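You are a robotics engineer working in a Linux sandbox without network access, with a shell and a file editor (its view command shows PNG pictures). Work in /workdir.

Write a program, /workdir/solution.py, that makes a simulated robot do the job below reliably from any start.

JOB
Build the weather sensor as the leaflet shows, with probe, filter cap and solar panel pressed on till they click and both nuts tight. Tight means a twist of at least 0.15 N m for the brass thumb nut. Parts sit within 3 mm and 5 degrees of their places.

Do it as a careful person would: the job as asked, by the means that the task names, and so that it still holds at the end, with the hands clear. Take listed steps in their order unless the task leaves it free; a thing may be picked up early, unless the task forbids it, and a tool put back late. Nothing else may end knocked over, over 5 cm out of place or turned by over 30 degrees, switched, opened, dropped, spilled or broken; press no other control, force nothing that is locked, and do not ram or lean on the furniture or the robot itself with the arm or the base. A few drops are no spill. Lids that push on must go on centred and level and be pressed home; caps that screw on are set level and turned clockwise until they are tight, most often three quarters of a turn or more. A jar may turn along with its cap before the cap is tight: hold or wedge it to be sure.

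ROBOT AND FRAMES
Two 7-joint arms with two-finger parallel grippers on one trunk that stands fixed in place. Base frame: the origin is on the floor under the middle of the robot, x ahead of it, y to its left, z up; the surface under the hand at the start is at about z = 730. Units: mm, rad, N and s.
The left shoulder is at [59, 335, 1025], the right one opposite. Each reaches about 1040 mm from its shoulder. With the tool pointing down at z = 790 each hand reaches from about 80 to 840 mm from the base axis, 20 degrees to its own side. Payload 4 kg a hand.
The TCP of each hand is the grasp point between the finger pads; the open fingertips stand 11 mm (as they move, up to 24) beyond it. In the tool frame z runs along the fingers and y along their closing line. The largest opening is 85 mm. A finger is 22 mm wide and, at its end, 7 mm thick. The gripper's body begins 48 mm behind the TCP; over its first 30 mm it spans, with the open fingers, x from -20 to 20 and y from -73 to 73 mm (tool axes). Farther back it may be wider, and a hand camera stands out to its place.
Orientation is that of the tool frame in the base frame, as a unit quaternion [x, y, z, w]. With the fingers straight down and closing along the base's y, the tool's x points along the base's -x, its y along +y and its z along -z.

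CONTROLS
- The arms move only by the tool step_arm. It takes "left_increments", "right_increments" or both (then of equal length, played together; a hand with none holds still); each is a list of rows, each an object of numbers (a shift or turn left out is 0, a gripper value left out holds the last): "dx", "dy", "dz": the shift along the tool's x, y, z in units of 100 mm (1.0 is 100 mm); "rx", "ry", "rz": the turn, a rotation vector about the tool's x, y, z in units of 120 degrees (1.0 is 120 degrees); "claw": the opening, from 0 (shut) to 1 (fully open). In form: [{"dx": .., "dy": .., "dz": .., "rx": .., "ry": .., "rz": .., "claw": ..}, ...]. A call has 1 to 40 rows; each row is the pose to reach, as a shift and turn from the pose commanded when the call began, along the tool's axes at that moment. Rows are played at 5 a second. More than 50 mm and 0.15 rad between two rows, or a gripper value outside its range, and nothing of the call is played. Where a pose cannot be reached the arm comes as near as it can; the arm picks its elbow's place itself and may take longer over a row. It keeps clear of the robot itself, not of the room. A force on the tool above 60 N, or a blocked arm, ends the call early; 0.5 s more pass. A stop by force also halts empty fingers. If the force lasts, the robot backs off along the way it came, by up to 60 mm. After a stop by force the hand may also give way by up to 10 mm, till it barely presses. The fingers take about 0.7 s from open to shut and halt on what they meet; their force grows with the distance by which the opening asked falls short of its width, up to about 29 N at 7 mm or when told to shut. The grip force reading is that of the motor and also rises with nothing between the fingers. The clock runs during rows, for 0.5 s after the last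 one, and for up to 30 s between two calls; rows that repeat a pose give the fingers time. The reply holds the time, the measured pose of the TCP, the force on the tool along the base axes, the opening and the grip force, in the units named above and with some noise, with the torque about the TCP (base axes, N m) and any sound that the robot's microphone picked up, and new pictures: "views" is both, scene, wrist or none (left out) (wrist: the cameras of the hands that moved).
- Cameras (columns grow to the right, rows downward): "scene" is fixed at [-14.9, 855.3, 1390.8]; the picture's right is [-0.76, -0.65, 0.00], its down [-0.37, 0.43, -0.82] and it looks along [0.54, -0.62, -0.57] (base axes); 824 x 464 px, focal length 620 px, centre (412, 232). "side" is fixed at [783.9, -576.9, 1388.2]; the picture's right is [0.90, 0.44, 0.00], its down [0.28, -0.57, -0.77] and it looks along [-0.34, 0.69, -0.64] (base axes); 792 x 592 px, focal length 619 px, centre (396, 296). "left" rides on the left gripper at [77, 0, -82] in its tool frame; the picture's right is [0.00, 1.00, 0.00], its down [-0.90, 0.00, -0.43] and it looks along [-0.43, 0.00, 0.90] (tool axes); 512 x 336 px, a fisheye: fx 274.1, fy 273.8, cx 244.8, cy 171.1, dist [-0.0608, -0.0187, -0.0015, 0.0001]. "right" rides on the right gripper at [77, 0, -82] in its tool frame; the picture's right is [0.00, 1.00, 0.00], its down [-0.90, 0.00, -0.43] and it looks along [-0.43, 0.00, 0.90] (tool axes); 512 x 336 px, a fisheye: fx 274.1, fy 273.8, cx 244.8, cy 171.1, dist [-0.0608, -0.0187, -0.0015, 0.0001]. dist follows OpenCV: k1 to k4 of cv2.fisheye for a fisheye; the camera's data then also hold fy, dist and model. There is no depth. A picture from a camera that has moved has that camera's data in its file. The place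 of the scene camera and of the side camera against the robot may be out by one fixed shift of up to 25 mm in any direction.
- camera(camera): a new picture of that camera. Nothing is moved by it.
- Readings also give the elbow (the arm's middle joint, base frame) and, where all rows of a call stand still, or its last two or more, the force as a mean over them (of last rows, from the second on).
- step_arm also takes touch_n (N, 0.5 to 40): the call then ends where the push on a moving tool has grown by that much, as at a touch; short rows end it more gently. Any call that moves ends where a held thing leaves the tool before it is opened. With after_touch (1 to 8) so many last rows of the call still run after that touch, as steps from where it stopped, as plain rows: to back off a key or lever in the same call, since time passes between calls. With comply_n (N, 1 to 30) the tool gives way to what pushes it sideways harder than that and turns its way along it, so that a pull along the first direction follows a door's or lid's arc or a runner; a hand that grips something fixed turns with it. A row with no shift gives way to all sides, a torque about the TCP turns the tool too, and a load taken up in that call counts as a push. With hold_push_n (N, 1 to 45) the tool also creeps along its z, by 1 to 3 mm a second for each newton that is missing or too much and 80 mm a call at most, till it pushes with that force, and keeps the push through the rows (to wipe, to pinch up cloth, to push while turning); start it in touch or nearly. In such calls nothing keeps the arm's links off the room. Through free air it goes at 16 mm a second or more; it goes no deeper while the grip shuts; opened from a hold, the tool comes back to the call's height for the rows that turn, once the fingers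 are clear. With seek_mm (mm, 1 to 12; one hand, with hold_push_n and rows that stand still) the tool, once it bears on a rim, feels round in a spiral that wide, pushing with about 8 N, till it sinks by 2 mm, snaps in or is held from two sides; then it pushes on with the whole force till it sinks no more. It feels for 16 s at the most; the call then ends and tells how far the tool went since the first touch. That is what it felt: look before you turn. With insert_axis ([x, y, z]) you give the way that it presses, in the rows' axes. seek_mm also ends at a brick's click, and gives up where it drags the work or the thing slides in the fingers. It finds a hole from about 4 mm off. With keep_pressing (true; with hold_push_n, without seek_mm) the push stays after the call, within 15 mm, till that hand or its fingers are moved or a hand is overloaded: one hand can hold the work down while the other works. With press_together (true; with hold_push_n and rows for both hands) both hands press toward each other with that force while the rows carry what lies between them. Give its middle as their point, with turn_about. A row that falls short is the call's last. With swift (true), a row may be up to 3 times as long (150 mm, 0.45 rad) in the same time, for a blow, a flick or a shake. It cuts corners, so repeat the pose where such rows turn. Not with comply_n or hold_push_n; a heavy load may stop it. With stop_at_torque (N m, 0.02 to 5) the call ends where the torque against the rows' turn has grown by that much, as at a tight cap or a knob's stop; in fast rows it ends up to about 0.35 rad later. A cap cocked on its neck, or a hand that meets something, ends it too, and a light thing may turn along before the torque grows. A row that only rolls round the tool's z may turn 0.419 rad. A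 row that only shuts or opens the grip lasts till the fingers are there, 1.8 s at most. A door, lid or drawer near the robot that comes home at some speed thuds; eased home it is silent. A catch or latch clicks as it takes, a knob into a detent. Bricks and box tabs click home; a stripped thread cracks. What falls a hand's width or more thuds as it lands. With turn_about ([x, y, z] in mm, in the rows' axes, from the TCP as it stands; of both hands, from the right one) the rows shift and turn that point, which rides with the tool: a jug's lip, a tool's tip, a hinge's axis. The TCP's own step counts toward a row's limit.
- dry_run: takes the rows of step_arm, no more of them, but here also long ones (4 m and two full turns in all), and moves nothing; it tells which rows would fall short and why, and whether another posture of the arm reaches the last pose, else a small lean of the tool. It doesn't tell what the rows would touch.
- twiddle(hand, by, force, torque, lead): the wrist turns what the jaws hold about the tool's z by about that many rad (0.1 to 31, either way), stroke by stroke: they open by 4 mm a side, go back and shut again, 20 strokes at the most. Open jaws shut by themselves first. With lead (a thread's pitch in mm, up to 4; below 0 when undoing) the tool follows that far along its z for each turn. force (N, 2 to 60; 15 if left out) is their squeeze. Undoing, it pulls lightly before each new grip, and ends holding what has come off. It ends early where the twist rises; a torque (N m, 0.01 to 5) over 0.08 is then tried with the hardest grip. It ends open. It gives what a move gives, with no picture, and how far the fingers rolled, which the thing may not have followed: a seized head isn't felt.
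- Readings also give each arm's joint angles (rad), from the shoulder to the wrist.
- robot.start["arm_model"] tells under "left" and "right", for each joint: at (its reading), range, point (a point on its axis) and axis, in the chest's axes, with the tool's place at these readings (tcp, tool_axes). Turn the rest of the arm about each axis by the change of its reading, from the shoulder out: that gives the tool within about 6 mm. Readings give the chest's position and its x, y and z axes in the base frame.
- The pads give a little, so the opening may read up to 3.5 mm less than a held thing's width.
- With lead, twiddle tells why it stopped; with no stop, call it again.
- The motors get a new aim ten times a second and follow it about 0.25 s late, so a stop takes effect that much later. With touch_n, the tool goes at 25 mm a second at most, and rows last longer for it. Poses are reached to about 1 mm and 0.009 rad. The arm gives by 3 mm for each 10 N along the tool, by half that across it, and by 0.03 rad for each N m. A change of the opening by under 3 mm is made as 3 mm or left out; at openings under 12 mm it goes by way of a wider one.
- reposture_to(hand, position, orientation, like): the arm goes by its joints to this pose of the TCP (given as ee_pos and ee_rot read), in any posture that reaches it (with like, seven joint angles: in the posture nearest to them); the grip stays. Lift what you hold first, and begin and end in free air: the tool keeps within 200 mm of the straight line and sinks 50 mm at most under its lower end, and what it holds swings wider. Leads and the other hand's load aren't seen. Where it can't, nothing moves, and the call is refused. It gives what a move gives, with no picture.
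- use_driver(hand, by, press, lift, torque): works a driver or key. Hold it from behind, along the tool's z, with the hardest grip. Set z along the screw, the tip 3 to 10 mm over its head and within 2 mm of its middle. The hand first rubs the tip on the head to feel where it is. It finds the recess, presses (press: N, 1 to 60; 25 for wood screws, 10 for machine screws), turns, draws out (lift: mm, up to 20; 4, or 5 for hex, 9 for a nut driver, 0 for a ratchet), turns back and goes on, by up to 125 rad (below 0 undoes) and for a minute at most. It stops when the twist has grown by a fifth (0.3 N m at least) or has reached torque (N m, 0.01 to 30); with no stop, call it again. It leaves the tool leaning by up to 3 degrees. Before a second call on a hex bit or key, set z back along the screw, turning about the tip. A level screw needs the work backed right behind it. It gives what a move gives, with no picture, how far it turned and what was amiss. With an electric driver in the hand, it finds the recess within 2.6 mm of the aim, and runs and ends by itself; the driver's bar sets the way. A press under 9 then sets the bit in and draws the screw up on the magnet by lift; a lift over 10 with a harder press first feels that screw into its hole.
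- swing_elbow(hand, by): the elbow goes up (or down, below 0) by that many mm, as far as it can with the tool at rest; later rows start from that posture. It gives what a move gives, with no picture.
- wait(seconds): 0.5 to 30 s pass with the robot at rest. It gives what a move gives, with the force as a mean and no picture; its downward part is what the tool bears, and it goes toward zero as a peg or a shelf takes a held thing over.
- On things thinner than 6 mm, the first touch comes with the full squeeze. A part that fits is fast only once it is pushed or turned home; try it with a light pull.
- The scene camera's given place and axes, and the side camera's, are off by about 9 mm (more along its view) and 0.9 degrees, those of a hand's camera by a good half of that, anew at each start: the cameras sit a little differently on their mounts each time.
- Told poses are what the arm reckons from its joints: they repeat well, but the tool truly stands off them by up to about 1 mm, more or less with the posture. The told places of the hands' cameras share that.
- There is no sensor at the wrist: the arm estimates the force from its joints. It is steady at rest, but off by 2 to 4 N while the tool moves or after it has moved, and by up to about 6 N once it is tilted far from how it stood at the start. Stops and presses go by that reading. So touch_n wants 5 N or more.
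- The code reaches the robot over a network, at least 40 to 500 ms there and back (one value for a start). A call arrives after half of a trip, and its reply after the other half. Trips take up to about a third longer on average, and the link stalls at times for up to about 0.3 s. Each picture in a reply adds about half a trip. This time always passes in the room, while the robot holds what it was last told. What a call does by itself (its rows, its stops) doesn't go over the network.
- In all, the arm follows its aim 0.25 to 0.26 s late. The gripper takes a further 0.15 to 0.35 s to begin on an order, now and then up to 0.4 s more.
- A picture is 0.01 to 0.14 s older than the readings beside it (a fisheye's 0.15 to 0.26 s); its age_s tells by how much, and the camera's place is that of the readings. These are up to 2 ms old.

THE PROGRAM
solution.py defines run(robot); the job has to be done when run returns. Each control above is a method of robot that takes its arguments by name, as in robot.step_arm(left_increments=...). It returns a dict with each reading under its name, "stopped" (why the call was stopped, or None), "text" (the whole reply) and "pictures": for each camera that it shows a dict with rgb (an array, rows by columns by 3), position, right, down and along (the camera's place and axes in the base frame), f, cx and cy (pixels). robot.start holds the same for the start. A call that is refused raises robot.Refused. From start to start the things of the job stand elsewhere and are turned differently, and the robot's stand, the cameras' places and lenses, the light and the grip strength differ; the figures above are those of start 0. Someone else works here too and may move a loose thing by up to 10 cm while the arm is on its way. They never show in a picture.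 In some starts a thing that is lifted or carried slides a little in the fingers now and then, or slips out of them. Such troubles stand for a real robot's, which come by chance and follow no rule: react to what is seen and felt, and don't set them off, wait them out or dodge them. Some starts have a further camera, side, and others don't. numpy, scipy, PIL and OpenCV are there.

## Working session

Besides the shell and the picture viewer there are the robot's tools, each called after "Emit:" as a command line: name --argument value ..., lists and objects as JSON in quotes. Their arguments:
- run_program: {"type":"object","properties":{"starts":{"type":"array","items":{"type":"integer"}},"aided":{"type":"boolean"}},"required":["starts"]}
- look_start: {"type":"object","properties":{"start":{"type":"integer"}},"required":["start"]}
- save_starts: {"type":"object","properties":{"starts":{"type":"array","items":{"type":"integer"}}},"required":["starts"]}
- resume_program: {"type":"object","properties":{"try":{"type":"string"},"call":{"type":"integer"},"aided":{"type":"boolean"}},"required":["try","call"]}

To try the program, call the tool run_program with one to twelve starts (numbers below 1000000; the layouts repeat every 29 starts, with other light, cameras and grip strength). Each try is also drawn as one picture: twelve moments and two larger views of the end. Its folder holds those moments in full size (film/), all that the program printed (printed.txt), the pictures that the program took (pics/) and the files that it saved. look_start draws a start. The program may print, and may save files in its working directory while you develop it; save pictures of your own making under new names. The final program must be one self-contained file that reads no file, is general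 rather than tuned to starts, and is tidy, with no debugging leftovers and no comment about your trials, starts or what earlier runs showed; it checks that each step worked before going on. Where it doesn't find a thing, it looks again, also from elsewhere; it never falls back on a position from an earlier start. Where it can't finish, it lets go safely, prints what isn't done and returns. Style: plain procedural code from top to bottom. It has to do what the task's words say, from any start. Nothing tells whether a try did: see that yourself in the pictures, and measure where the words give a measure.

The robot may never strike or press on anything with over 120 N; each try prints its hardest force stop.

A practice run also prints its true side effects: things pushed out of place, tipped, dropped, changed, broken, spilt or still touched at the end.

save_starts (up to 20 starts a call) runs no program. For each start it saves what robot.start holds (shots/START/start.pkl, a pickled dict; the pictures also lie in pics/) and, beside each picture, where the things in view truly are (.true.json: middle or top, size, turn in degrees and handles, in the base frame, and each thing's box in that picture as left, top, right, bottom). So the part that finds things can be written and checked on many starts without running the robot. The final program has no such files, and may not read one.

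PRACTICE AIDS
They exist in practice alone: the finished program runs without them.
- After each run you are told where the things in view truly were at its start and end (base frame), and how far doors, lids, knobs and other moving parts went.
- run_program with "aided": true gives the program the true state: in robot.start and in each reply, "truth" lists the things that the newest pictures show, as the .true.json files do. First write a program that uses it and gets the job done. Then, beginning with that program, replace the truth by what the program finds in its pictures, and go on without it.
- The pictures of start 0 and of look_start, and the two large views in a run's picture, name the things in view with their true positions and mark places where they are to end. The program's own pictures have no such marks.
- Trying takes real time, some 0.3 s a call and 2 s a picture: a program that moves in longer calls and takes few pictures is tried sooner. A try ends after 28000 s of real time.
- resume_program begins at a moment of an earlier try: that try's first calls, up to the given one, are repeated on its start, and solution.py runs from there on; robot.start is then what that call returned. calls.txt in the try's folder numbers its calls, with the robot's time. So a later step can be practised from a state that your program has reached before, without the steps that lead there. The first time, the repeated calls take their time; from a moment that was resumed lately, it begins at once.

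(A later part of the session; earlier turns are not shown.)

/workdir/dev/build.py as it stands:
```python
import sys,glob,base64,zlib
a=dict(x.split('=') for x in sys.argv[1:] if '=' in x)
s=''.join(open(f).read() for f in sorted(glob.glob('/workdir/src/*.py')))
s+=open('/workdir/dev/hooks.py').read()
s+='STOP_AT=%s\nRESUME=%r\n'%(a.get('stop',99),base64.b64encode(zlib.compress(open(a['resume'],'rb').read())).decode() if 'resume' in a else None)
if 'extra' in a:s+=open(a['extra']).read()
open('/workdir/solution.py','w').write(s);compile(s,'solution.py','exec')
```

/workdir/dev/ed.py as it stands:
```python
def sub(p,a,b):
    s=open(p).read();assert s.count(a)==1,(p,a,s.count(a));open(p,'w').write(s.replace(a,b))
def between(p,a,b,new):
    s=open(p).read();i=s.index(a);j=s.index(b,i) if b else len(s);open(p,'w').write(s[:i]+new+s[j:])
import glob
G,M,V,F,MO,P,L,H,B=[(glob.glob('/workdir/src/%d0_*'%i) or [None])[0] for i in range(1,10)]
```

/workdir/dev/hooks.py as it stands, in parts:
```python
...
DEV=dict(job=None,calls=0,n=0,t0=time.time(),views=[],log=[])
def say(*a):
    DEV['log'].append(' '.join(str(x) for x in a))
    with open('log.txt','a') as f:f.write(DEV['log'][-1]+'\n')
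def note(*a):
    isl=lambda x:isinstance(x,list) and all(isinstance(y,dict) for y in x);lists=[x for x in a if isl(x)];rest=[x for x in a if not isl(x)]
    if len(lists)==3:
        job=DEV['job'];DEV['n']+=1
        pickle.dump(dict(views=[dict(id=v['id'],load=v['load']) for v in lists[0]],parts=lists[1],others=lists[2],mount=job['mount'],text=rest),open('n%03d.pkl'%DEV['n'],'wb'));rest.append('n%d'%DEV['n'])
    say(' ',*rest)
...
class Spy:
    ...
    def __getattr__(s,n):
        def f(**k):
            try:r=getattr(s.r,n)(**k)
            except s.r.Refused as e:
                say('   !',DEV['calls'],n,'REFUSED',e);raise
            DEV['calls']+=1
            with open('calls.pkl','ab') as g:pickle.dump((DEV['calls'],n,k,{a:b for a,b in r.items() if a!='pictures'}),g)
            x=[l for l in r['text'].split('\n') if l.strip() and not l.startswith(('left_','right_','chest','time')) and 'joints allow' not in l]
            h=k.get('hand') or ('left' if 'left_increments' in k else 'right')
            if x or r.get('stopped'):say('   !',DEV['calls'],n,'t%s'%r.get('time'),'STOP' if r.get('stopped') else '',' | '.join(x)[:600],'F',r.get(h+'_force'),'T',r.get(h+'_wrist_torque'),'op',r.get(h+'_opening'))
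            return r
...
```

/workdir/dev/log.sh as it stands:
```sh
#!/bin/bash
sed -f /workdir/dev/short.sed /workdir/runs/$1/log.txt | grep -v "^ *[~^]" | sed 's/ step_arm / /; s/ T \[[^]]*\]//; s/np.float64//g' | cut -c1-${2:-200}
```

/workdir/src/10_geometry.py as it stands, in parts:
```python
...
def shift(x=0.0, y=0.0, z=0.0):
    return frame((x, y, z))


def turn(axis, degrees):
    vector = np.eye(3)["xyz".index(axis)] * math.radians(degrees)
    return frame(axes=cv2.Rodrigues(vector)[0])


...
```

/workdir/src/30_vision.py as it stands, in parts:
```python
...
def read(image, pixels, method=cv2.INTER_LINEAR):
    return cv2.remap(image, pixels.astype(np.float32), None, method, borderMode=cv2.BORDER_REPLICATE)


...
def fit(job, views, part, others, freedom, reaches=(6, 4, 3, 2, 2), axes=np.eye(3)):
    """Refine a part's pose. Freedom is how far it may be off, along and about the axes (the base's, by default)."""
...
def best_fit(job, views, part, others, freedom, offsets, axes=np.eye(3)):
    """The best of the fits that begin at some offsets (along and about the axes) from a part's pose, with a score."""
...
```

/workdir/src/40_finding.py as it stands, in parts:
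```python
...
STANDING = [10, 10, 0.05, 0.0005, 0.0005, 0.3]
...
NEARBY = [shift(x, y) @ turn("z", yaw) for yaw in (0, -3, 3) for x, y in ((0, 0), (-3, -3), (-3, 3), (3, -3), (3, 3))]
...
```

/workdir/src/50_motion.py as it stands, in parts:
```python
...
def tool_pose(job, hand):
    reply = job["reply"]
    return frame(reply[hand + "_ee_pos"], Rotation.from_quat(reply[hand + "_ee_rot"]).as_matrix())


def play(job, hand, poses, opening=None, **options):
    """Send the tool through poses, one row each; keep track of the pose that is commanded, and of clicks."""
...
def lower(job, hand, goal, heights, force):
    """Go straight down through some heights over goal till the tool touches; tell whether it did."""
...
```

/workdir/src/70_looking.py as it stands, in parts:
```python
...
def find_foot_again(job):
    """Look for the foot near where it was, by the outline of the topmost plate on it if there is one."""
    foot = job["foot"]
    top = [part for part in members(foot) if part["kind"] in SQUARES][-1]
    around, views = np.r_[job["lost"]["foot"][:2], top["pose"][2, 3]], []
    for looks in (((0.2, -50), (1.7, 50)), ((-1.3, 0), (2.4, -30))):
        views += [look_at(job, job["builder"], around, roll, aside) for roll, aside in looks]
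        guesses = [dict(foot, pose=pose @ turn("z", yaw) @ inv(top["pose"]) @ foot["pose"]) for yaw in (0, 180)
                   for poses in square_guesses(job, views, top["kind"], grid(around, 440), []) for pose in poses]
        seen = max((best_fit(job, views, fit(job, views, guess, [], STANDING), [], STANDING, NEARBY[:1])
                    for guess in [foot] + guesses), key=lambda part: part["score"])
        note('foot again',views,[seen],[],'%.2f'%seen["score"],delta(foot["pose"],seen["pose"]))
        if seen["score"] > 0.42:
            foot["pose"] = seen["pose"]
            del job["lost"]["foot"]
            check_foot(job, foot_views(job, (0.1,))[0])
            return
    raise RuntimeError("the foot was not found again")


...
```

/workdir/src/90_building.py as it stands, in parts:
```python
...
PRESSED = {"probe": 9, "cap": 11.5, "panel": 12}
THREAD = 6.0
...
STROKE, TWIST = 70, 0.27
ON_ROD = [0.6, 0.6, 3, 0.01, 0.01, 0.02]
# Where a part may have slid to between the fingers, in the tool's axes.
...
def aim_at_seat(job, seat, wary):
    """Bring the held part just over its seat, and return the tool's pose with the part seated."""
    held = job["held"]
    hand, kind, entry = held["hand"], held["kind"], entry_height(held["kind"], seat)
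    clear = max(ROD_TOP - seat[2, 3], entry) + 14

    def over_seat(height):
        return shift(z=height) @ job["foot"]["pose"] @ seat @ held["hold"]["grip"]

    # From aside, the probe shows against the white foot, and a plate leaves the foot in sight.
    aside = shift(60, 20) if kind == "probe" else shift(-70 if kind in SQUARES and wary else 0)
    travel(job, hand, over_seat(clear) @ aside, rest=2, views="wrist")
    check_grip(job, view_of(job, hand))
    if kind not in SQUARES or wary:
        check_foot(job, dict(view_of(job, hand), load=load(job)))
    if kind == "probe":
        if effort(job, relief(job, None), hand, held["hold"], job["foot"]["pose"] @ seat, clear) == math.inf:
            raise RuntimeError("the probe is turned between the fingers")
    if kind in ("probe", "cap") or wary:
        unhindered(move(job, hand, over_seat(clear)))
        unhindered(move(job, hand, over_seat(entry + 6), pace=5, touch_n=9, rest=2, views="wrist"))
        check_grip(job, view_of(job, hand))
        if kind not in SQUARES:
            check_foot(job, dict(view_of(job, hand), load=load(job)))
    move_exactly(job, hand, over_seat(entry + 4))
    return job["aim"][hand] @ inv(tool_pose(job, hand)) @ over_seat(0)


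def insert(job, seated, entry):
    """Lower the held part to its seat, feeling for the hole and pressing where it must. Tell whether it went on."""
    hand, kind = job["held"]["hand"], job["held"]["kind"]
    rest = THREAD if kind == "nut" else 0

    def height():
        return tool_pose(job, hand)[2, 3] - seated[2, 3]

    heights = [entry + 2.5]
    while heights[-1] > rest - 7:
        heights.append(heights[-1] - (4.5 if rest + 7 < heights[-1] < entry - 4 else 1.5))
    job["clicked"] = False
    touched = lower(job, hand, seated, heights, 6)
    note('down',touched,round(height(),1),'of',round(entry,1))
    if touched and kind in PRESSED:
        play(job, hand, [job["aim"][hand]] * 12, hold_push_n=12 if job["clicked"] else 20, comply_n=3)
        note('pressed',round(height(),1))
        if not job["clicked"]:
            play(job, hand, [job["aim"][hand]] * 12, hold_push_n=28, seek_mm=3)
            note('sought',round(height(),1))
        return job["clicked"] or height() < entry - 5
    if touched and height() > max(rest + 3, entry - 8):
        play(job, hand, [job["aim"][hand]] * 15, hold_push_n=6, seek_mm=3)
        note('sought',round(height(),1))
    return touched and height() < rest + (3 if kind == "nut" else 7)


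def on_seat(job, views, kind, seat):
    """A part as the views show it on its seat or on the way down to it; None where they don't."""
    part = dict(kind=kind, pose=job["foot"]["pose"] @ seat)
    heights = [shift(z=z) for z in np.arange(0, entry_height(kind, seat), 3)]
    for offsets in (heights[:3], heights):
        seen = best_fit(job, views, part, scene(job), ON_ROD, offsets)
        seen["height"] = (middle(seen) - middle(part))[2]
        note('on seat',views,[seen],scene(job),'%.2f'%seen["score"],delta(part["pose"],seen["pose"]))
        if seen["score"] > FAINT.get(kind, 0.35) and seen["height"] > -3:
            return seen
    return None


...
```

Emit:
run_program --starts '[0,2,4,17]' --aided true

```text
start 0: the program ran to its end; ended at 177 s after 55 calls; force stops 0; side effects: none; picture: runs/017_start0/film.png
truly, at the start (base frame, mm): shield foot middle [563.0, 135.0, 794.0], turned -90.0 degrees; louvre plate middle [563.0, 310.0, 752.0], turned -87.0 degrees; louvre spacer middle [538.0, 213.0, 750.0], turned -7.0 degrees; louvre spacer middle [590.0, -32.0, 750.0], turned -105.0 degrees; louvre plate middle [540.0, 551.0, 750.0], turned 122.0 degrees; louvre spacer middle [459.0, 50.0, 750.0], turned -67.0 degrees; louvre spacer middle [577.0, 31.0, 750.0], turned 77.0 degrees; louvre plate middle [703.0, 385.0, 752.0], turned -85.0 degrees; louvre spacer middle [526.0, -60.0, 750.0], turned -141.0 degrees; louvre spacer middle [485.0, 102.0, 750.0], turned 155.0 degrees; shield roof middle [703.0, 35.0, 754.0], turned -93.0 degrees; humidity probe middle [446.0, 277.0, 752.0], turned 63.0 degrees; filter cap middle [463.0, -178.0, 751.0], turned -101.0 degrees; brass thumb nut middle [493.0, -143.0, 748.0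], turned 175.0 degrees; brass thumb nut middle [616.0, -100.0, 748.0], turned -96.0 degrees; solar panel middle [805.0, -133.0, 744.0], turned -40.0 degrees
truly, at the end (base frame, mm): shield foot middle [563.0, 135.0, 794.0], turned -90.0 degrees; louvre plate middle [563.0, 310.0, 752.0], turned -87.0 degrees; louvre spacer middle [538.0, 213.0, 750.0], turned -7.0 degrees; louvre spacer middle [590.0, -32.0, 750.0], turned -105.0 degrees; louvre plate middle [540.0, 551.0, 750.0], turned 122.0 degrees; louvre spacer middle [459.0, 50.0, 750.0], turned -67.0 degrees; louvre spacer middle [577.0, 31.0, 750.0], turned 77.0 degrees; louvre plate middle [703.0, 385.0, 752.0], turned -85.0 degrees; louvre spacer middle [526.0, -60.0, 750.0], turned -141.0 degrees; louvre spacer middle [485.0, 102.0, 750.0], turned 155.0 degrees; shield roof middle [703.0, 35.0, 754.0], turned -93.0 degrees; humidity probe middle [446.0, 277.0, 752.0], turned 63.0 degrees; filter cap middle [463.0, -178.0, 751.0], turned -101.0 degrees; brass thumb nut middle [493.0, -143.0, 748.0], turned 175.0 degrees; brass thumb nut middle [616.0, -100.0, 748.0], turned -96.0 degrees; solar panel middle [805.0, -133.0, 744.0], turned -40.0 degrees
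END riders 0 t 177.0 real 194

start 2: the program ran to its end; ended at 176 s after 54 calls; force stops 0; side effects: none; picture: runs/017_start2/film.png
truly, at the start (base frame, mm): shield foot middle [563.0, 85.0, 794.0], turned -90.0 degrees; louvre plate middle [663.0, 256.0, 752.0], turned -25.0 degrees; louvre spacer middle [408.0, 81.0, 739.0], turned -147.0 degrees; louvre spacer middle [655.0, 160.0, 750.0], turned 33.0 degrees; louvre plate middle [488.0, 368.0, 752.0], turned 5.0 degrees; louvre spacer middle [480.0, 148.0, 750.0], turned 132.0 degrees; louvre spacer middle [576.0, -108.0, 750.0], turned -57.0 degrees; louvre plate middle [686.0, 453.0, 752.0], turned -2.0 degrees; louvre spacer middle [465.0, -135.0, 750.0], turned -2.0 degrees; louvre spacer middle [492.0, -234.0, 750.0], turned -107.0 degrees; shield roof middle [704.0, -15.0, 754.0], turned -93.0 degrees; humidity probe middle [446.0, 284.0, 752.0], turned -159.0 degrees; filter cap middle [572.0, -183.0, 751.0], turned -61.0 degrees; brass thumb nut middle [432.0, -117.0, 737.0], turned 84.0 degrees; brass thumb nut middle [614.0, -210.0, 748.0], turned -90.0 degrees; solar panel middle [743.0, -221.0, 752.0], turned -146.0 degrees
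truly, at the end (base frame, mm): shield foot middle [563.0, 85.0, 794.0], turned -90.0 degrees; louvre plate middle [663.0, 256.0, 752.0], turned -25.0 degrees; louvre spacer middle [408.0, 81.0, 739.0], turned -147.0 degrees; louvre spacer middle [655.0, 160.0, 750.0], turned 33.0 degrees; louvre plate middle [488.0, 368.0, 752.0], turned 5.0 degrees; louvre spacer middle [480.0, 148.0, 750.0], turned 132.0 degrees; louvre spacer middle [576.0, -108.0, 750.0], turned -57.0 degrees; louvre plate middle [686.0, 453.0, 752.0], turned -2.0 degrees; louvre spacer middle [465.0, -135.0, 750.0], turned -2.0 degrees; louvre spacer middle [492.0, -234.0, 750.0], turned -107.0 degrees; shield roof middle [704.0, -15.0, 754.0], turned -93.0 degrees; humidity probe middle [446.0, 284.0, 752.0], turned -159.0 degrees; filter cap middle [572.0, -183.0, 751.0], turned -61.0 degrees; brass thumb nut middle [432.0, -117.0, 737.0], turned 84.0 degrees; brass thumb nut middle [614.0, -210.0, 748.0], turned -90.0 degrees; solar panel middle [743.0, -221.0, 752.0], turned -146.0 degrees
END riders 0 t 175.9 real 194

start 4: the program ran to its end; ended at 122 s after 43 calls; force stops 0; side effects: none; picture: runs/017_start4/film.png
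truly, at the start (base frame, mm): shield foot middle [563.0, 185.0, 794.0], turned -90.0 degrees; louvre plate middle [563.0, 360.0, 752.0], turned -87.0 degrees; louvre spacer middle [471.0, 123.0, 750.0], turned -154.0 degrees; louvre spacer middle [646.0, 188.0, 750.0], turned 82.0 degrees; louvre plate middle [465.0, 512.0, 752.0], turned 96.0 degrees; louvre spacer middle [561.0, 85.0, 750.0], turned 67.0 degrees; louvre spacer middle [565.0, 36.0, 750.0], turned -72.0 degrees; louvre plate middle [678.0, 553.0, 752.0], turned 160.0 degrees; louvre spacer middle [524.0, 36.0, 750.0], turned 116.0 degrees; louvre spacer middle [526.0, -75.0, 750.0], turned 110.0 degrees; shield roof middle [700.0, 27.0, 754.0], turned 2.0 degrees; humidity probe middle [436.0, 294.0, 752.0], turned 125.0 degrees; filter cap middle [432.0, 76.0, 740.0], turned -21.0 degrees; brass thumb nut middle [487.0, -103.0, 748.0], turned 26.0 degrees; brass thumb nut middle [446.0, -105.0, 737.0], turned -167.0 degrees; solar panel middle [741.0, -146.0, 752.0], turned 116.0 degrees
truly, at the end (base frame, mm): shield foot middle [563.0, 185.0, 794.0], turned -90.0 degrees; louvre plate middle [563.0, 360.0, 752.0], turned -87.0 degrees; louvre spacer middle [471.0, 123.0, 750.0], turned -154.0 degrees; louvre spacer middle [646.0, 188.0, 750.0], turned 82.0 degrees; louvre plate middle [465.0, 512.0, 752.0], turned 96.0 degrees; louvre spacer middle [561.0, 85.0, 750.0], turned 67.0 degrees; louvre spacer middle [565.0, 36.0, 750.0], turned -72.0 degrees; louvre plate middle [678.0, 553.0, 752.0], turned 160.0 degrees; louvre spacer middle [524.0, 36.0, 750.0], turned 116.0 degrees; louvre spacer middle [526.0, -75.0, 750.0], turned 110.0 degrees; shield roof middle [700.0, 27.0, 754.0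], turned 2.0 degrees; humidity probe middle [436.0, 294.0, 752.0], turned 125.0 degrees; filter cap middle [432.0, 76.0, 740.0], turned -21.0 degrees; brass thumb nut middle [487.0, -103.0, 748.0], turned 26.0 degrees; brass thumb nut middle [446.0, -105.0, 737.0], turned -167.0 degrees; solar panel middle [741.0, -146.0, 752.0], turned 116.0 degrees
END riders 0 t 121.7 real 150

start 17: the program ran to its end; ended at 141 s after 42 calls; force stops 0; side effects: none; picture: runs/017_start17/film.png
truly, at the start (base frame, mm): shield foot middle [663.0, 185.0, 794.0], turned -90.0 degrees; louvre plate middle [663.0, 360.0, 752.0], turned -87.0 degrees; louvre spacer middle [560.0, 152.0, 750.0], turned -56.0 degrees; louvre spacer middle [732.0, 263.0, 750.0], turned -1.0 degrees; louvre plate middle [634.0, 538.0, 752.0], turned -6.0 degrees; louvre spacer middle [647.0, -109.0, 750.0], turned 153.0 degrees; louvre spacer middle [685.0, 1.0, 750.0], turned 13.0 degrees; louvre plate middle [799.0, 520.0, 752.0], turned -164.0 degrees; louvre spacer middle [541.0, 113.0, 739.0], turned -27.0 degrees; louvre spacer middle [629.0, -51.0, 750.0], turned -163.0 degrees; shield roof middle [816.0, 83.0, 754.0], turned -6.0 degrees; humidity probe middle [512.0, 342.0, 752.0], turned 115.0 degrees; filter cap middle [528.0, 257.0, 740.0], turned -57.0 degrees; brass thumb nut middle [562.0, -121.0, 748.0], turned -109.0 degrees; brass thumb nut middle [581.0, 20.0, 748.0], turned 64.0 degrees; solar panel middle [852.0, -78.0, 752.0], turned 5.0 degrees
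truly, at the end (base frame, mm): shield foot middle [663.0, 185.0, 794.0], turned -90.0 degrees; louvre plate middle [663.0, 360.0, 752.0], turned -87.0 degrees; louvre spacer middle [560.0, 152.0, 750.0], turned -56.0 degrees; louvre spacer middle [732.0, 263.0, 750.0], turned -1.0 degrees; louvre plate middle [634.0, 538.0, 752.0], turned -6.0 degrees; louvre spacer middle [647.0, -109.0, 750.0], turned 153.0 degrees; louvre spacer middle [685.0, 1.0, 750.0], turned 13.0 degrees; louvre plate middle [799.0, 520.0, 752.0], turned -164.0 degrees; louvre spacer middle [541.0, 113.0, 739.0], turned -27.0 degrees; louvre spacer middle [629.0, -51.0, 750.0], turned -163.0 degrees; shield roof middle [816.0, 83.0, 754.0], turned -6.0 degrees; humidity probe middle [512.0, 342.0, 752.0], turned 115.0 degrees; filter cap middle [528.0, 257.0, 740.0], turned -57.0 degrees; brass thumb nut middle [562.0, -121.0, 748.0], turned -109.0 degrees; brass thumb nut middle [581.0, 20.0, 748.0], turned 64.0 degrees; solar panel middle [852.0, -78.0, 752.0], turned 5.0 degrees
END riders 0 t 140.9 real 168
```

```bash
cd /workdir && cat runs/017_*/log.txt | grep -v "off 0.[0-9]$\|off 1.[0-4]$" | cut -c1-220
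```

```text
16 probe left lean 38 off 0.7 [-0.2  0.4  0.   2.2  0.7 -0.2 -0.6] [-0.6  0.1 -0.8 -0.   1.3  0.4 -1.2]
19 spacer left lean 30 off 2.1
END riders 0 t 177.0 real 194
END riders 0 t 140.9 real 168
21 probe left lean 38 off 0.5 [-0.2  0.3  0.   2.3  0.6 -0.2 -0.4] [ 0.3  0.   0.3  0.   0.4 -0.1 -0.4]
END riders 0 t 175.9 real 194
END riders 0 t 121.7 real 150
```

```bash
cd /workdir && python - <<'E'
exec(open('dev/ed.py').read())
sub(B,'''    if kind in ("probe", "cap") or wary:
''','''    if wary and kind != "probe":
''')
between(B,'def insert(','def on_seat(','''def insert(job, seated, entry):
    """Tap about till the held part enters, lower it to its seat and press it if need be. Tell whether it went on."""
    hand, kind = job["held"]["hand"], job["held"]["kind"]
    rest, job["clicked"] = THREAD if kind == "nut" else 0, False

    def height():
        return tool_pose(job, hand)[2, 3] - seated[2, 3]

    for tap in TAPS:
        touched = lower(job, hand, seated @ tap, np.arange(entry + 3, entry - 5.5, -1), 6)
        note('tap',tap[:2,3].round(1),touched,round(height()-entry,1))
        if height() < entry - 3.5:
            break
    else:
        return False
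    heights = [entry - 5]
    while heights[-1] > rest - 7:
        heights.append(heights[-1] - (4.5 if heights[-1] > rest + 7 else 1.5))
    touched = lower(job, hand, seated @ tap, heights, 6)
    note('down',touched,round(height(),1),'of',round(entry,1))
    if touched and kind in PRESSED:
        play(job, hand, [job["aim"][hand]] * 12, hold_push_n=12 if job["clicked"] else 20)
        note('pressed',round(height(),1))
    return touched and height() < rest + (3 if kind == "nut" else 7)


''')
sub(B,"ON_ROD = [0.6, 0.6, 3,","""# Where to tap with a part for its hole, in the tool's axes.
TAPS = [shift()] + [shift(*radius * turn("z", around)[:3, 0]) for radius, step in ((0.9, 60), (1.8, 30))
                    for around in sorted(range(0, 360, step), key=lambda degrees: abs(math.sin(math.radians(degrees))))]
ON_ROD = [0.6, 0.6, 3,""")
sub(L,'''        if seen["score"] > 0.42:
            foot["pose"] = seen["pose"]
''','''        if seen["score"] > 0.42:
            foot["pose"] = seen["pose"]
''')
sub(L,'''        seen = max((best_fit(job, views, fit(job, views, guess, [], STANDING), [], STANDING, NEARBY[:1])
                    for guess in [foot] + guesses), key''','''        guesses = [guess for guess in guesses if guess["pose"][:3, 0] @ foot["pose"][:3, 0] > 0]
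        seen = max((best_fit(job, views, fit(job, views, guess, [], STANDING), [], STANDING, NEARBY[:1])
                    for guess in [foot] + guesses), key''')
open('tmp/x3.py','w').write('''
_insert=insert
def insert(job,seated,entry):
    hand,kind=job['held']['hand'],job['held']['kind']
    if DEV['step'] in (0,1,2,3,9,11,12,14) and DEV.get('scanned')!=DEV['step']:
        DEV['scanned']=DEV['step'];DEV['quiet']=True
        for name,f in [('x+',lambda r:shift(r)),('x-',lambda r:shift(-r)),('y+',lambda r:shift(0,r)),('y-',lambda r:shift(0,-r))]+([('r+',lambda r:turn('z',4*r)),('r-',lambda r:turn('z',-4*r))] if kind in('probe',) else []):
            out=[]
            for r in (0.5,1.0,1.5,2.2):
                t=lower(job,hand,seated@f(r),np.r_[entry+3,np.arange(entry+3,entry-4.5,-1)],6)
                o=inv(seated@f(r))@tool_pose(job,hand);F=np.array(job['reply'][hand+'_force'])@seated[:3,:3]
                out.append('%s%.1f(%.0f,%.0f,%.0f)'%('T' if t else '',-o[2,3]-entry,*F))
                play(job,hand,[shift(z=entry+3)@seated@f(r)])
                if t:break
            say('  SCAN',kind,name,*out)
        DEV['quiet']=False
        seated=aim_at_seat(job,DEV['seat'],False)
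    return _insert(job,seated,entry)
_aas=aim_at_seat
def aim_at_seat(job,seat,wary):
    DEV['seat']=seat;return _aas(job,seat,wary)
def tighten(job,seat):return True
''')
sub('dev/hooks.py',"if x or r.get('stopped'):say","if (x or r.get('stopped')) and not DEV.get('quiet'):say")
E
python dev/build.py extra=tmp/x3.py && python dev/lint.py
```

```text
shadows piece shape
shadows shape middle
shadows in_sight spread
shadows effort rise
unused tighten seat
unused tighten job
unused top set()
```

Emit:
run_program --starts '[78,86,58,69]' --aided true

```text
start 78: the program ran to its end; ended at 2654 s after 1192 calls; force stops 8, the hardest at 84 N; side effects: none; picture: runs/018_start78/film.png
truly, at the start (base frame, mm): shield foot middle [563.0, 85.0, 794.0], turned -90.0 degrees; louvre plate middle [601.0, 239.0, 752.0], turned 17.0 degrees; louvre spacer middle [451.0, -7.0, 739.0], turned -67.0 degrees; louvre spacer middle [773.0, 212.0, 750.0], turned 166.0 degrees; louvre plate middle [526.0, 506.0, 749.0], turned -86.0 degrees; louvre spacer middle [498.0, -49.0, 750.0], turned 59.0 degrees; louvre spacer middle [578.0, 5.0, 750.0], turned 15.0 degrees; louvre plate middle [693.0, 410.0, 752.0], turned -110.0 degrees; louvre spacer middle [445.0, 74.0, 736.0], turned -80.0 degrees; louvre spacer middle [546.0, -16.0, 750.0], turned 6.0 degrees; shield roof middle [704.0, -15.0, 754.0], turned -93.0 degrees; humidity probe middle [469.0, 176.0, 763.0], turned 41.0 degrees; filter cap middle [448.0, -204.0, 738.0], turned -91.0 degrees; brass thumb nut middle [526.0, -225.0, 748.0], turned -132.0 degrees; brass thumb nut middle [426.0, 34.0, 737.0], turned -84.0 degrees; solar panel middle [736.0, -143.0, 752.0], turned 16.0 degrees
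truly, at the end (base frame, mm): shield foot middle [564.0, 85.0, 794.0], turned -89.0 degrees; louvre plate middle [565.0, 85.0, 771.0], turned -89.0 degrees; louvre spacer middle [563.0, 119.0, 803.0], turned -58.0 degrees; louvre spacer middle [564.0, 118.0, 823.0], turned 173.0 degrees; louvre plate middle [564.0, 84.0, 812.0], turned -89.0 degrees; louvre spacer middle [565.0, 51.0, 803.0], turned 62.0 degrees; louvre spacer middle [565.0, 51.0, 782.0], turned 20.0 degrees; louvre plate middle [565.0, 86.0, 792.0], turned -89.0 degrees; louvre spacer middle [565.0, 50.0, 823.0], turned -122.0 degrees; louvre spacer middle [564.0, 119.0, 782.0], turned 13.0 degrees; shield roof middle [565.0, 84.0, 834.0], turned -89.0 degrees; humidity probe middle [564.0, 85.0, 774.0], turned -89.0 degrees; filter cap middle [564.0, 85.0, 795.0], turned 1.0 degrees; brass thumb nut middle [565.0, 51.0, 848.0], turned -124.0 degrees; brass thumb nut middle [564.0, 119.0, 848.0], turned 88.0 degrees; solar panel middle [565.0, 84.0, 846.0], turned 91.0 degrees
Trying again: a move was stopped: stopped in row 7 (left hand): the force on the tool passed its limit at 71 N (the readings are from after the stop); the commanded pose is now the measured one.
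Trying again: a move was stopped: stopped in row 7 (left hand): the force on the tool passed its limit at 78 N (the readings are from after the stop); the commanded pose is now the measured one.
Trying again: a move was stopped: stopped in row 7 (left hand): the force on the tool passed its limit at 84 N (the readings are from after the stop); the commanded pose is now the measured one.
Trying again: a move was stopped: stopped in row 7 (left hand): the force on the tool passed its limit at 78 N (the readings are from after the stop); the commanded pose is now the measured one.
Trying again: a move was stopped: stopped in row 8 (left hand): the force on the tool passed its limit at 76 N (the readings are from after the stop); the commanded pose is now the measured one.
Trying again: a move was stopped: stopped in row 7 (left hand): the force on the tool passed its limit at 73 N (the readings are from after the stop); the commanded pose is now the measured one.
Trying again: a move was stopped: stopped in row 7 (left hand): the force on the tool passed its limit at 78 N (the readings are from after the stop); the commanded pose is now the measured one.
Trying again: a move was stopped: stopped in row 7 (left hand): the force on the tool passed its limit at 72 N (the readings are from after the stop); the commanded pose is now the measured one.
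Trying again: the nut is not where it was.
Trying again: the nut is not where it was.
Trying again: the nut is not where it was.
Trying again: the nut is not where it was.
Trying again: the nut is not where it was.
Trying again: the nut does not go on.
Trying again: the nut is not where it was.
The weather sensor is built.
END riders 15 t 2654.1 real 4262

start 86: the program ran to its end; ended at 672 s after 258 calls; force stops 2, the hardest at 68 N; side effects: none; picture: runs/018_start86/film.png
truly, at the start (base frame, mm): shield foot middle [663.0, 85.0, 794.0], turned -90.0 degrees; louvre plate middle [663.0, 260.0, 752.0], turned -87.0 degrees; louvre spacer middle [562.0, 10.0, 750.0], turned 75.0 degrees; louvre spacer middle [864.0, -104.0, 750.0], turned 118.0 degrees; louvre plate middle [591.0, 447.0, 752.0], turned -144.0 degrees; louvre spacer middle [584.0, -76.0, 750.0], turned 86.0 degrees; louvre spacer middle [681.0, -6.0, 750.0], turned 147.0 degrees; louvre plate middle [811.0, 311.0, 752.0], turned -173.0 degrees; louvre spacer middle [549.0, 108.0, 736.0], turned -89.0 degrees; louvre spacer middle [532.0, -215.0, 736.0], turned 93.0 degrees; shield roof middle [774.0, -107.0, 754.0], turned 87.0 degrees; humidity probe middle [526.0, 221.0, 738.0], turned -90.0 degrees; filter cap middle [629.0, -222.0, 751.0], turned 170.0 degrees; brass thumb nut middle [590.0, -139.0, 748.0], turned 48.0 degrees; brass thumb nut middle [524.0, 29.0, 737.0], turned 129.0 degrees; solar panel middle [768.0, -240.0, 752.0], turned -71.0 degrees
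truly, at the end (base frame, mm): shield foot middle [664.0, 100.0, 794.0], turned -100.0 degrees; louvre plate middle [663.0, 260.0, 752.0], turned -87.0 degrees; louvre spacer middle [562.0, 10.0, 750.0], turned 75.0 degrees; louvre spacer middle [864.0, -104.0, 750.0], turned 118.0 degrees; louvre plate middle [591.0, 447.0, 752.0], turned -144.0 degrees; louvre spacer middle [584.0, -76.0, 750.0], turned 86.0 degrees; louvre spacer middle [681.0, -6.0, 750.0], turned 147.0 degrees; louvre plate middle [811.0, 311.0, 752.0], turned -173.0 degrees; louvre spacer middle [549.0, 108.0, 736.0], turned -89.0 degrees; louvre spacer middle [532.0, -215.0, 736.0], turned 93.0 degrees; shield roof middle [774.0, -107.0, 754.0], turned 87.0 degrees; humidity probe middle [618.0, -23.0, 763.0], turned -99.0 degrees; filter cap middle [629.0, -222.0, 751.0], turned 170.0 degrees; brass thumb nut middle [590.0, -139.0, 748.0], turned 48.0 degrees; brass thumb nut middle [524.0, 29.0, 737.0], turned 129.0 degrees; solar panel middle [768.0, -240.0, 752.0], turned -71.0 degrees
Trying again: a move was stopped: stopped in row 8 (left hand): the force on the tool passed its limit at 68 N (the readings are from after the stop); the commanded pose is now the measured one.
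Trying again: the probe sits askew between the fingers.
Trying again: the probe is turned between the fingers.
Trying again: the probe sits askew between the fingers.
Trying again: a move was stopped: stopped in row 8 (left hand): the force on the tool passed its limit at 67 N (the readings are from after the stop); the commanded pose is now the measured one.
Trying again: the foot is not where it was.
Trying again: the probe sits askew between the fingers.
Trying again: the probe is not where it was.
Trying again: the probe sits askew between the fingers.
Stopped, as too much went wrong. Not done: probe, cap, plate, spacer, spacer, plate, spacer, spacer, plate, spacer, spacer, roof, nut, nut, panel.
END riders 0 t 671.5 real 1107

start 58: the program ran to its end; ended at 541 s after 223 calls; force stops 9, the hardest at 81 N; side effects: none; picture: runs/018_start58/film.png
truly, at the start (base frame, mm): shield foot middle [563.0, 135.0, 794.0], turned -90.0 degrees; louvre plate middle [563.0, 310.0, 752.0], turned -87.0 degrees; louvre spacer middle [538.0, 213.0, 750.0], turned -7.0 degrees; louvre spacer middle [590.0, -32.0, 750.0], turned -105.0 degrees; louvre plate middle [540.0, 550.0, 750.0], turned 122.0 degrees; louvre spacer middle [459.0, 50.0, 750.0], turned -67.0 degrees; louvre spacer middle [577.0, 31.0, 750.0], turned 77.0 degrees; louvre plate middle [703.0, 385.0, 752.0], turned -85.0 degrees; louvre spacer middle [526.0, -60.0, 750.0], turned -141.0 degrees; louvre spacer middle [485.0, 102.0, 750.0], turned 155.0 degrees; shield roof middle [703.0, 35.0, 754.0], turned -93.0 degrees; humidity probe middle [446.0, 277.0, 752.0], turned 63.0 degrees; filter cap middle [463.0, -178.0, 751.0], turned -101.0 degrees; brass thumb nut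 middle [493.0, -143.0, 748.0], turned 175.0 degrees; brass thumb nut middle [616.0, -100.0, 748.0], turned -96.0 degrees; solar panel middle [805.0, -134.0, 744.0], turned -40.0 degrees
truly, at the end (base frame, mm): shield foot middle [564.0, 135.0, 794.0], turned -90.0 degrees; louvre plate middle [563.0, 310.0, 752.0], turned -87.0 degrees; louvre spacer middle [538.0, 213.0, 750.0], turned -7.0 degrees; louvre spacer middle [590.0, -32.0, 750.0], turned -105.0 degrees; louvre plate middle [540.0, 550.0, 750.0], turned 122.0 degrees; louvre spacer middle [459.0, 50.0, 750.0], turned -67.0 degrees; louvre spacer middle [577.0, 31.0, 750.0], turned 77.0 degrees; louvre plate middle [703.0, 385.0, 752.0], turned -85.0 degrees; louvre spacer middle [526.0, -60.0, 750.0], turned -141.0 degrees; louvre spacer middle [485.0, 102.0, 750.0], turned 155.0 degrees; shield roof middle [703.0, 35.0, 754.0], turned -93.0 degrees; humidity probe middle [702.0, 265.0, 763.0], turned -149.0 degrees; filter cap middle [463.0, -178.0, 751.0], turned -101.0 degrees; brass thumb nut middle [493.0, -143.0, 748.0], turned 175.0 degrees; brass thumb nut middle [616.0, -100.0, 748.0], turned -96.0 degrees; solar panel middle [805.0, -134.0, 744.0], turned -40.0 degrees
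Trying again: a move was stopped: stopped in row 7 (left hand): the force on the tool passed its limit at 80 N (the readings are from after the stop); the commanded pose is now the measured one.
Trying again: a move was stopped: stopped in row 7 (left hand): the force on the tool passed its limit at 77 N (the readings are from after the stop); the commanded pose is now the measured one.
Trying again: a move was stopped: stopped in row 7 (left hand): the force on the tool passed its limit at 80 N (the readings are from after the stop); the commanded pose is now the measured one.
Trying again: a move was stopped: stopped in row 7 (left hand): the force on the tool passed its limit at 71 N (the readings are from after the stop); the commanded pose is now the measured one.
Trying again: a move was stopped: stopped in row 7 (left hand): the force on the tool passed its limit at 73 N (the readings are from after the stop); the commanded pose is now the measured one.
Trying again: a move was stopped: stopped in row 7 (left hand): the force on the tool passed its limit at 81 N (the readings are from after the stop); the commanded pose is now the measured one.
Trying again: a move was stopped: stopped in row 7 (left hand): the force on the tool passed its limit at 72 N (the readings are from after the stop); the commanded pose is now the measured one.
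Trying again: a move was stopped: stopped in row 7 (left hand): the force on the tool passed its limit at 77 N (the readings are from after the stop); the commanded pose is now the measured one.
Trying again: a move was stopped: stopped in row 7 (left hand): the force on the tool passed its limit at 80 N (the readings are from after the stop); the commanded pose is now the measured one.
Stopped, as too much went wrong. Not done: probe, cap, plate, spacer, spacer, plate, spacer, spacer, plate, spacer, spacer, roof, nut, nut, panel.
END riders 0 t 541.4 real 928

start 69: the program ran to its end; ended at 2447 s after 1117 calls; force stops 8, the hardest at 75 N; side effects: none; picture: runs/018_start69/film.png
truly, at the start (base frame, mm): shield foot middle [608.0, 227.0, 794.0], turned 1.0 degrees; louvre plate middle [563.0, 360.0, 752.0], turned -87.0 degrees; louvre spacer middle [526.0, 74.0, 750.0], turned -30.0 degrees; louvre spacer middle [740.0, 214.0, 750.0], turned 167.0 degrees; louvre plate middle [518.0, 545.0, 752.0], turned -147.0 degrees; louvre spacer middle [562.0, -78.0, 750.0], turned 3.0 degrees; louvre spacer middle [698.0, -28.0, 750.0], turned -171.0 degrees; louvre plate middle [703.0, 435.0, 752.0], turned -85.0 degrees; louvre spacer middle [442.0, 97.0, 736.0], turned -87.0 degrees; louvre spacer middle [504.0, -127.0, 750.0], turned -114.0 degrees; shield roof middle [703.0, 85.0, 754.0], turned -93.0 degrees; humidity probe middle [423.0, 283.0, 752.0], turned -147.0 degrees; filter cap middle [437.0, -78.0, 738.0], turned 88.0 degrees; brass thumb nut middle [429.0, 18.0, 737.0], turned -50.0 degrees; brass thumb nut middle [473.0, 7.0, 748.0], turned -105.0 degrees; solar panel middle [637.0, -180.0, 752.0], turned -64.0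 degrees
truly, at the end (base frame, mm): shield foot middle [609.0, 227.0, 794.0], turned 1.0 degrees; louvre plate middle [563.0, 360.0, 752.0], turned -87.0 degrees; louvre spacer middle [526.0, 74.0, 750.0], turned -30.0 degrees; louvre spacer middle [740.0, 214.0, 750.0], turned 167.0 degrees; louvre plate middle [518.0, 545.0, 752.0], turned -147.0 degrees; louvre spacer middle [562.0, -78.0, 750.0], turned 3.0 degrees; louvre spacer middle [698.0, -28.0, 750.0], turned -171.0 degrees; louvre plate middle [703.0, 435.0, 752.0], turned -85.0 degrees; louvre spacer middle [442.0, 97.0, 736.0], turned -87.0 degrees; louvre spacer middle [504.0, -127.0, 750.0], turned -114.0 degrees; shield roof middle [703.0, 85.0, 754.0], turned -93.0 degrees; humidity probe middle [609.0, 227.0, 774.0], turned -179.0 degrees; filter cap middle [577.0, 31.0, 751.0], turned 136.0 degrees; brass thumb nut middle [429.0, 18.0, 737.0], turned -50.0 degrees; brass thumb nut middle [473.0, 7.0, 748.0], turned -105.0 degrees; solar panel middle [637.0, -180.0, 752.0], turned -64.0 degrees
Trying again: a move was stopped: stopped in row 8 (left hand): the force on the tool passed its limit at 71 N (the readings are from after the stop); the commanded pose is now the measured one.
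Trying again: a move was stopped: stopped in row 8 (left hand): the force on the tool passed its limit at 75 N (the readings are from after the stop); the commanded pose is now the measured one.
Trying again: a move was stopped: stopped in row 8 (left hand): the force on the tool passed its limit at 73 N (the readings are from after the stop); the commanded pose is now the measured one.
Trying again: a move was stopped: stopped in row 8 (left hand): the force on the tool passed its limit at 70 N (the readings are from after the stop); the commanded pose is now the measured one.
Trying again: a move was stopped: stopped in row 8 (left hand): the force on the tool passed its limit at 70 N (the readings are from after the stop); the commanded pose is now the measured one.
Trying again: a move was stopped: stopped in row 8 (left hand): the force on the tool passed its limit at 73 N (the readings are from after the stop); the commanded pose is now the measured one.
Trying again: a move was stopped: stopped in row 8 (left hand): the force on the tool passed its limit at 72 N (the readings are from after the stop); the commanded pose is now the measured one.
Trying again: a move was stopped: stopped in row 8 (left hand): the force on the tool passed its limit at 73 N (the readings are from after the stop); the commanded pose is now the measured one.
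Trying again: the cap does not go on.
Trying again: the cap does not go on.
Trying again: the cap does not go on.
Trying again: the cap does not go on.
Trying again: the cap does not go on.
Trying again: the cap does not go on.
Trying again: the cap does not go on.
Trying again: the cap does not go on.
Trying again: the cap does not go on.
Stopped, as too much went wrong. Not done: cap, plate, spacer, spacer, plate, spacer, spacer, plate, spacer, spacer, roof, nut, nut, panel.
END riders 1 t 2447.0 real 3886
```

```bash
cd /workdir; dev/log.sh 018_start78 150 | grep "SCAN\|^ tap\|^STEP\|^ down\|pressed\|snap" | awk '/^ tap/{printf "%s ",$NF;next}{print}' | cut -c1-260 | head -120; echo; dev/log.sh 018_start69 150 | grep "SCAN\|^ tap\|^STEP\|^ down\|pressed\|snap\|PLAN cap\|inspect cap" | awk '/^ tap/{printf "%s ",$NF;next}{print}' | cut -c1-200 | head -28
```

```text
STEP 0 probe call 40 t 84.3 real 178
 SCAN probe x+ T-1.1(-1,-2,-2)
 SCAN probe x- T-1.4(-3,-2,-2)
 SCAN probe y+ T-1.2(-1,-1,-3)
 SCAN probe y- T-1.1(-0,-1,-3)
 SCAN probe r+ T-1.2(-1,-2,-3)
 SCAN probe r- T-1.1(-1,-0,-1)
-5.5  down True 1.2 of 9
 pressed 0.8
 ! 243 t546.7 heard: snap | stops so far: 8, the hardest at 84 N F [-6.5, 4.4, 32.8] op 0.0
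STEP 1 cap call 244 t 547.8 real 936
 SCAN cap x+ T-1.3(-1,1,-3)
 SCAN cap x- -3.9(-2,1,-2) -3.7(-1,0,-1) T-1.6(-0,2,1)
 SCAN cap y+ T-1.1(-2,-1,-3)
 SCAN cap y- -3.8(0,0,-2) T-1.0(-1,3,-2)
-5.5  down True 1.4 of 11.5
 ! 295 t651.7 heard: snap | stops so far: 8, the hardest at 84 N F [-3.9, -1.1, 16.8] op 15.8
 pressed -9.4
STEP 2 plate call 297 t 655.2 real 1126
 SCAN plate x+ -4.6(-1,2,-2) -4.1(1,1,-2) T0.7(1,1,-2)
 SCAN plate x- -4.1(1,2,-1) -4.3(0,2,-3) -4.3(-1,0,-2) T0.8(-0,-0,-2)
 SCAN plate y+ -4.1(0,1,-2) -3.9(-0,2,-1) -4.5(-0,1,-1) T-0.7(-1,-1,-2)
 SCAN plate y- -4.1(1,0,-2) -3.5(0,-0,-2) -4.3(0,3,-2) -4.1(1,3,-1)
-4.9  down True 0.0 of 76.0
STEP 3 spacer call 347 t 741.0 real 1272
 SCAN spacer x+ -4.1(0,2,-2) T-0.9(-1,1,-1)
 SCAN spacer x- -4.9(0,1,-3) -4.8(1,0,-3) -4.2(0,1,-3) -1.3(-3,2,-6)
 SCAN spacer y+ -3.8(-1,1,-3) -3.4(0,0,-2) -3.6(-1,1,-2) -4.1(2,-1,-1)
 SCAN spacer y- T-2.0(2,-0,-4)
-4.2  down True 0.6 of 73.5
STEP 4 spacer call 390 t 807.5 real 1384
-4.9  down True -0.6 of 73.5
STEP 5 plate call 407 t 836.7 real 1433
-5.2  down True 0.4 of 55.5
STEP 6 spacer call 424 t 869.7 real 1482
-1.6 -8.9  down True 17.4 of 53.0
-5.0  down True 0.6 of 53.0
STEP 7 spacer call 462 t 958.8 real 1589
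-5.7  down True -1.0 of 53.0
STEP 8 plate call 479 t 985.5 real 1632
-5.5  down True -0.5 of 35.0
STEP 9 spacer call 498 t 1021.8 real 1688
 SCAN spacer x+ -4.9(-3,0,-1) T-1.2(-2,-0,-1)
 SCAN spacer x- -4.5(1,1,-5) -4.7(-1,1,-3) -4.6(-1,0,-2) T-1.8(-1,1,-4)
 SCAN spacer y+ -4.3(-1,-0,-1) -4.5(-2,-0,-1) -4.4(-4,1,-2) T-1.2(-2,-2,-3)
 SCAN spacer y- T-2.0(-0,0,-2)
-5.9  down True -0.7 of 32.5
STEP 10 spacer call 542 t 1096.5 real 1830
-0.2 -0.3 -0.2 -0.1 -0.1 -0.2 -0.8 -0.3 -3.6  down True 12.4 of 32.5
-0.2 -0.2 -0.2 -0.3 -0.2 -0.2 -0.1 -0.2 -0.0 -0.2 -0.3 -0.2 -0.1 -0.5 -8.0  down True -0.1 of 32.5
STEP 11 roof call 603 t 1223.3 real 2173
 SCAN roof x+ -3.7(-1,2,-3) -4.6(-0,0,-3) -3.6(-4,1,-2) T0.7(1,2,-3)
 SCAN roof x- -4.2(-1,2,-2) -4.0(-2,0,-3) -4.1(1,-1,-4) T0.6(-1,0,-4)
 SCAN roof y+ -4.3(1,0,-1) -4.1(1,2,-2) -3.4(0,-1,-3) T0.7(1,2,-2)
 SCAN roof y- -3.9(-2,0,-3) -4.3(-3,2,-2) -4.2(-2,1,-2) T0.1(-2,1,-2)
-4.9  down True 0.1 of 14.5
STEP 12 nut call 674 t 1338.5 real 2387
 SCAN nut x+ -4.5(-0,1,-3) -3.7(-1,2,-2) -3.7(-0,0,-3) -3.3(-0,2,-1)
 SCAN nut x- -4.2(3,0,-3) -4.2(1,0,-3) -3.4(1,1,-2) -3.4(1,-1,-4)
 SCAN nut y+ -4.3(0,1,-3) -4.1(1,0,-2) -4.0(-1,1,-3) -3.5(-1,1,-4)
 SCAN nut y- -3.9(-2,1,-3) -4.0(-0,-0,-4) -3.4(1,-0,-4) -3.4(1,1,-4)
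-5.8  down False -2.3 of 12.0
-3.7  down False -2.1 of 12.0
-5.5  down False -2.5 of 12.0
-4.7  down True 7.3 of 12.0
STEP 13 nut call 924 t 2016.9 real 3374
-4.9  down True 6.1 of 12.0
STEP 14 panel call 1111 t 2535.5 real 3944
 SCAN panel x+ -3.5(-2,1,-3) -1.6(-1,1,-7) -1.2(-0,2,-7) T-0.1(-1,-0,-4)
 SCAN panel x- -4.8(1,2,-5) -3.4(1,0,-1) -4.3(0,-1,-2) -3.9(-2,1,-2)
 SCAN panel y+ T-0.3(-1,1,-4)
 SCAN panel y- T-0.1(0,0,-3)
-4.7  down True 1.0 of 12
 pressed 0.2
 ! 1172 t2649.5 heard: snap | stops so far: 8, the hardest at 84 N F [-7.0, 4.0, 32.3] op 0.0

STEP 0 probe call 40 t 91.5 real 204
 SCAN probe x+ -1.0(-3,1,-5) T-1.0(-2,0,-0)
 SCAN probe x- -1.7(-2,0,-4) -1.5(-1,0,-4) -1.8(-1,1,-2) -1.7(-1,1,-3)
 SCAN probe y+ -5.7(-1,1,-1) -5.9(-2,-0,1) T-1.7(-1,-0,-1)
 SCAN probe y- -1.8(-3,1,-3) T-1.4(-1,1,-1)
 SCAN probe r+ -1.8(-2,0,-3) T-1.2(-2,-0,-0)
 SCAN probe r- -1.4(-2,1,-3) -1.1(-3,-0,-5) -1.0(-2,-0,-4) T-0.3(-2,-0,-0)
-5.6  down True 1.8 of 9
 ! 258 t573.0 heard: snap | stops so far: 8, the hardest at 75 N F [-9.5, 2.6, 20.2] op 15.7
 pressed 0.6
STEP 1 cap call 260 t 577.1 real 1003
 PLAN cap [436. -78. 737.] tilt 97 right stand lean 60 cost 8.3
 inspect cap 0.65 0.1 0.2 -0.1 0 -3.5 -0.9 n32
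 PLAN cap [497. -60. 751.] tilt 0 left seat lean 0 cost 1.1
 inspect cap 0.75 1.4 -0.1 0 0 0 0 n33
 SCAN cap x+ T0.5(-2,-0,-1)
 SCAN cap x- T0.2(-2,0,-1)
 SCAN cap y+ T0.4(-2,-0,-1)
 SCAN cap y- T0.2(-2,0,-1)
0.0 0.1 -0.1 0.0 0.0 0.1 0.0 -0.2 -0.1 -0.1 0.0 -0.1 -0.1 -0.1 0.1 0.0 0.1 0.0 -0.1 0.3 0.3 0.6 0.6 0.5 0.4 0.6 0.6 0.5 0.7 0.7 0.6 0.7 0.5 0.4 0.4 0.4 0.3 0.3 1.1 1.1 1.1 1.2 1.1 1.1 1.1 1.1 0.9 1.0 
 inspect cap 0.70 0.7 0.1 0 0 0 0 n46
0.1 0.1 -0.0 -0.2 0.1 -0.0 -0.3 -0.0 -0.3 -0.1 0.1 0.2 0.1 -0.4 0.1 0.2 -0.0 0.1 -0.0 0.0 0.0 0.0 0.3 -0.2 0.0 0.2 0.1 0.2 0.4 0.4 0.7 0.4 0.3 0.3 0.0 0.3 0.4 0.6 0.3 0.1 0.2 0.3 -0.4 0.3 0.4 0.2 0.4 
 inspect cap 0.72 0.2 -0.4 0 0 0 0 n59
1.2 1.2 1.1 1.3 1.2 1.3 1.2 1.1 1.0 1.1 1.2 1.4 1.1 1.4 1.2 0.9 1.2 1.1 1.2 -0.2 -0.1 0.0 -0.1 -0.1 -0.2 0.1 -0.1 0.0 -0.1 -0.3 0.0 -0.1 -0.3 -0.1 -0.3 0.0 0.0 0.2 0.3 0.4 0.3 0.6 0.4 0.2 0.4 0.5 -0.0
 inspect cap 0.75 0.2 0.2 0 0 0 0 n72
2.0 1.9 1.9 1.8 2.0 1.9 2.1 1.8 2.0 1.7 1.9 2.1 2.0 2.2 2.0 2.1 2.0 2.1 2.1 1.8 1.6 1.6 1.7 1.8 1.6 1.8 1.8 1.8 1.7 1.8 1.9 1.6 2.0 2.0 1.7 1.9 1.9 1.9 1.4 1.4 1.4 1.3 1.3 1.4 1.5 1.5 1.6 1.7 1.5 1.7 
 inspect cap 0.73 1.9 -1.6 0 0 0 0 n85
-0.0 -0.1 -0.4 -0.1 -0.0 0.1 0.1 0.2 0.2 -0.2 0.1 -0.1 -0.4 -0.0 -0.1 -0.1 -0.3 -0.0 -0.2 -0.1 -0.5 -0.3 -0.2 -0.2 -0.3 -0.2 -0.3 -0.2 -0.5 -0.2 -0.3 -0.5 -0.6 -0.3 -0.7 -0.2 -0.4 -0.3 -0.6 -0.7 -0.4 
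```

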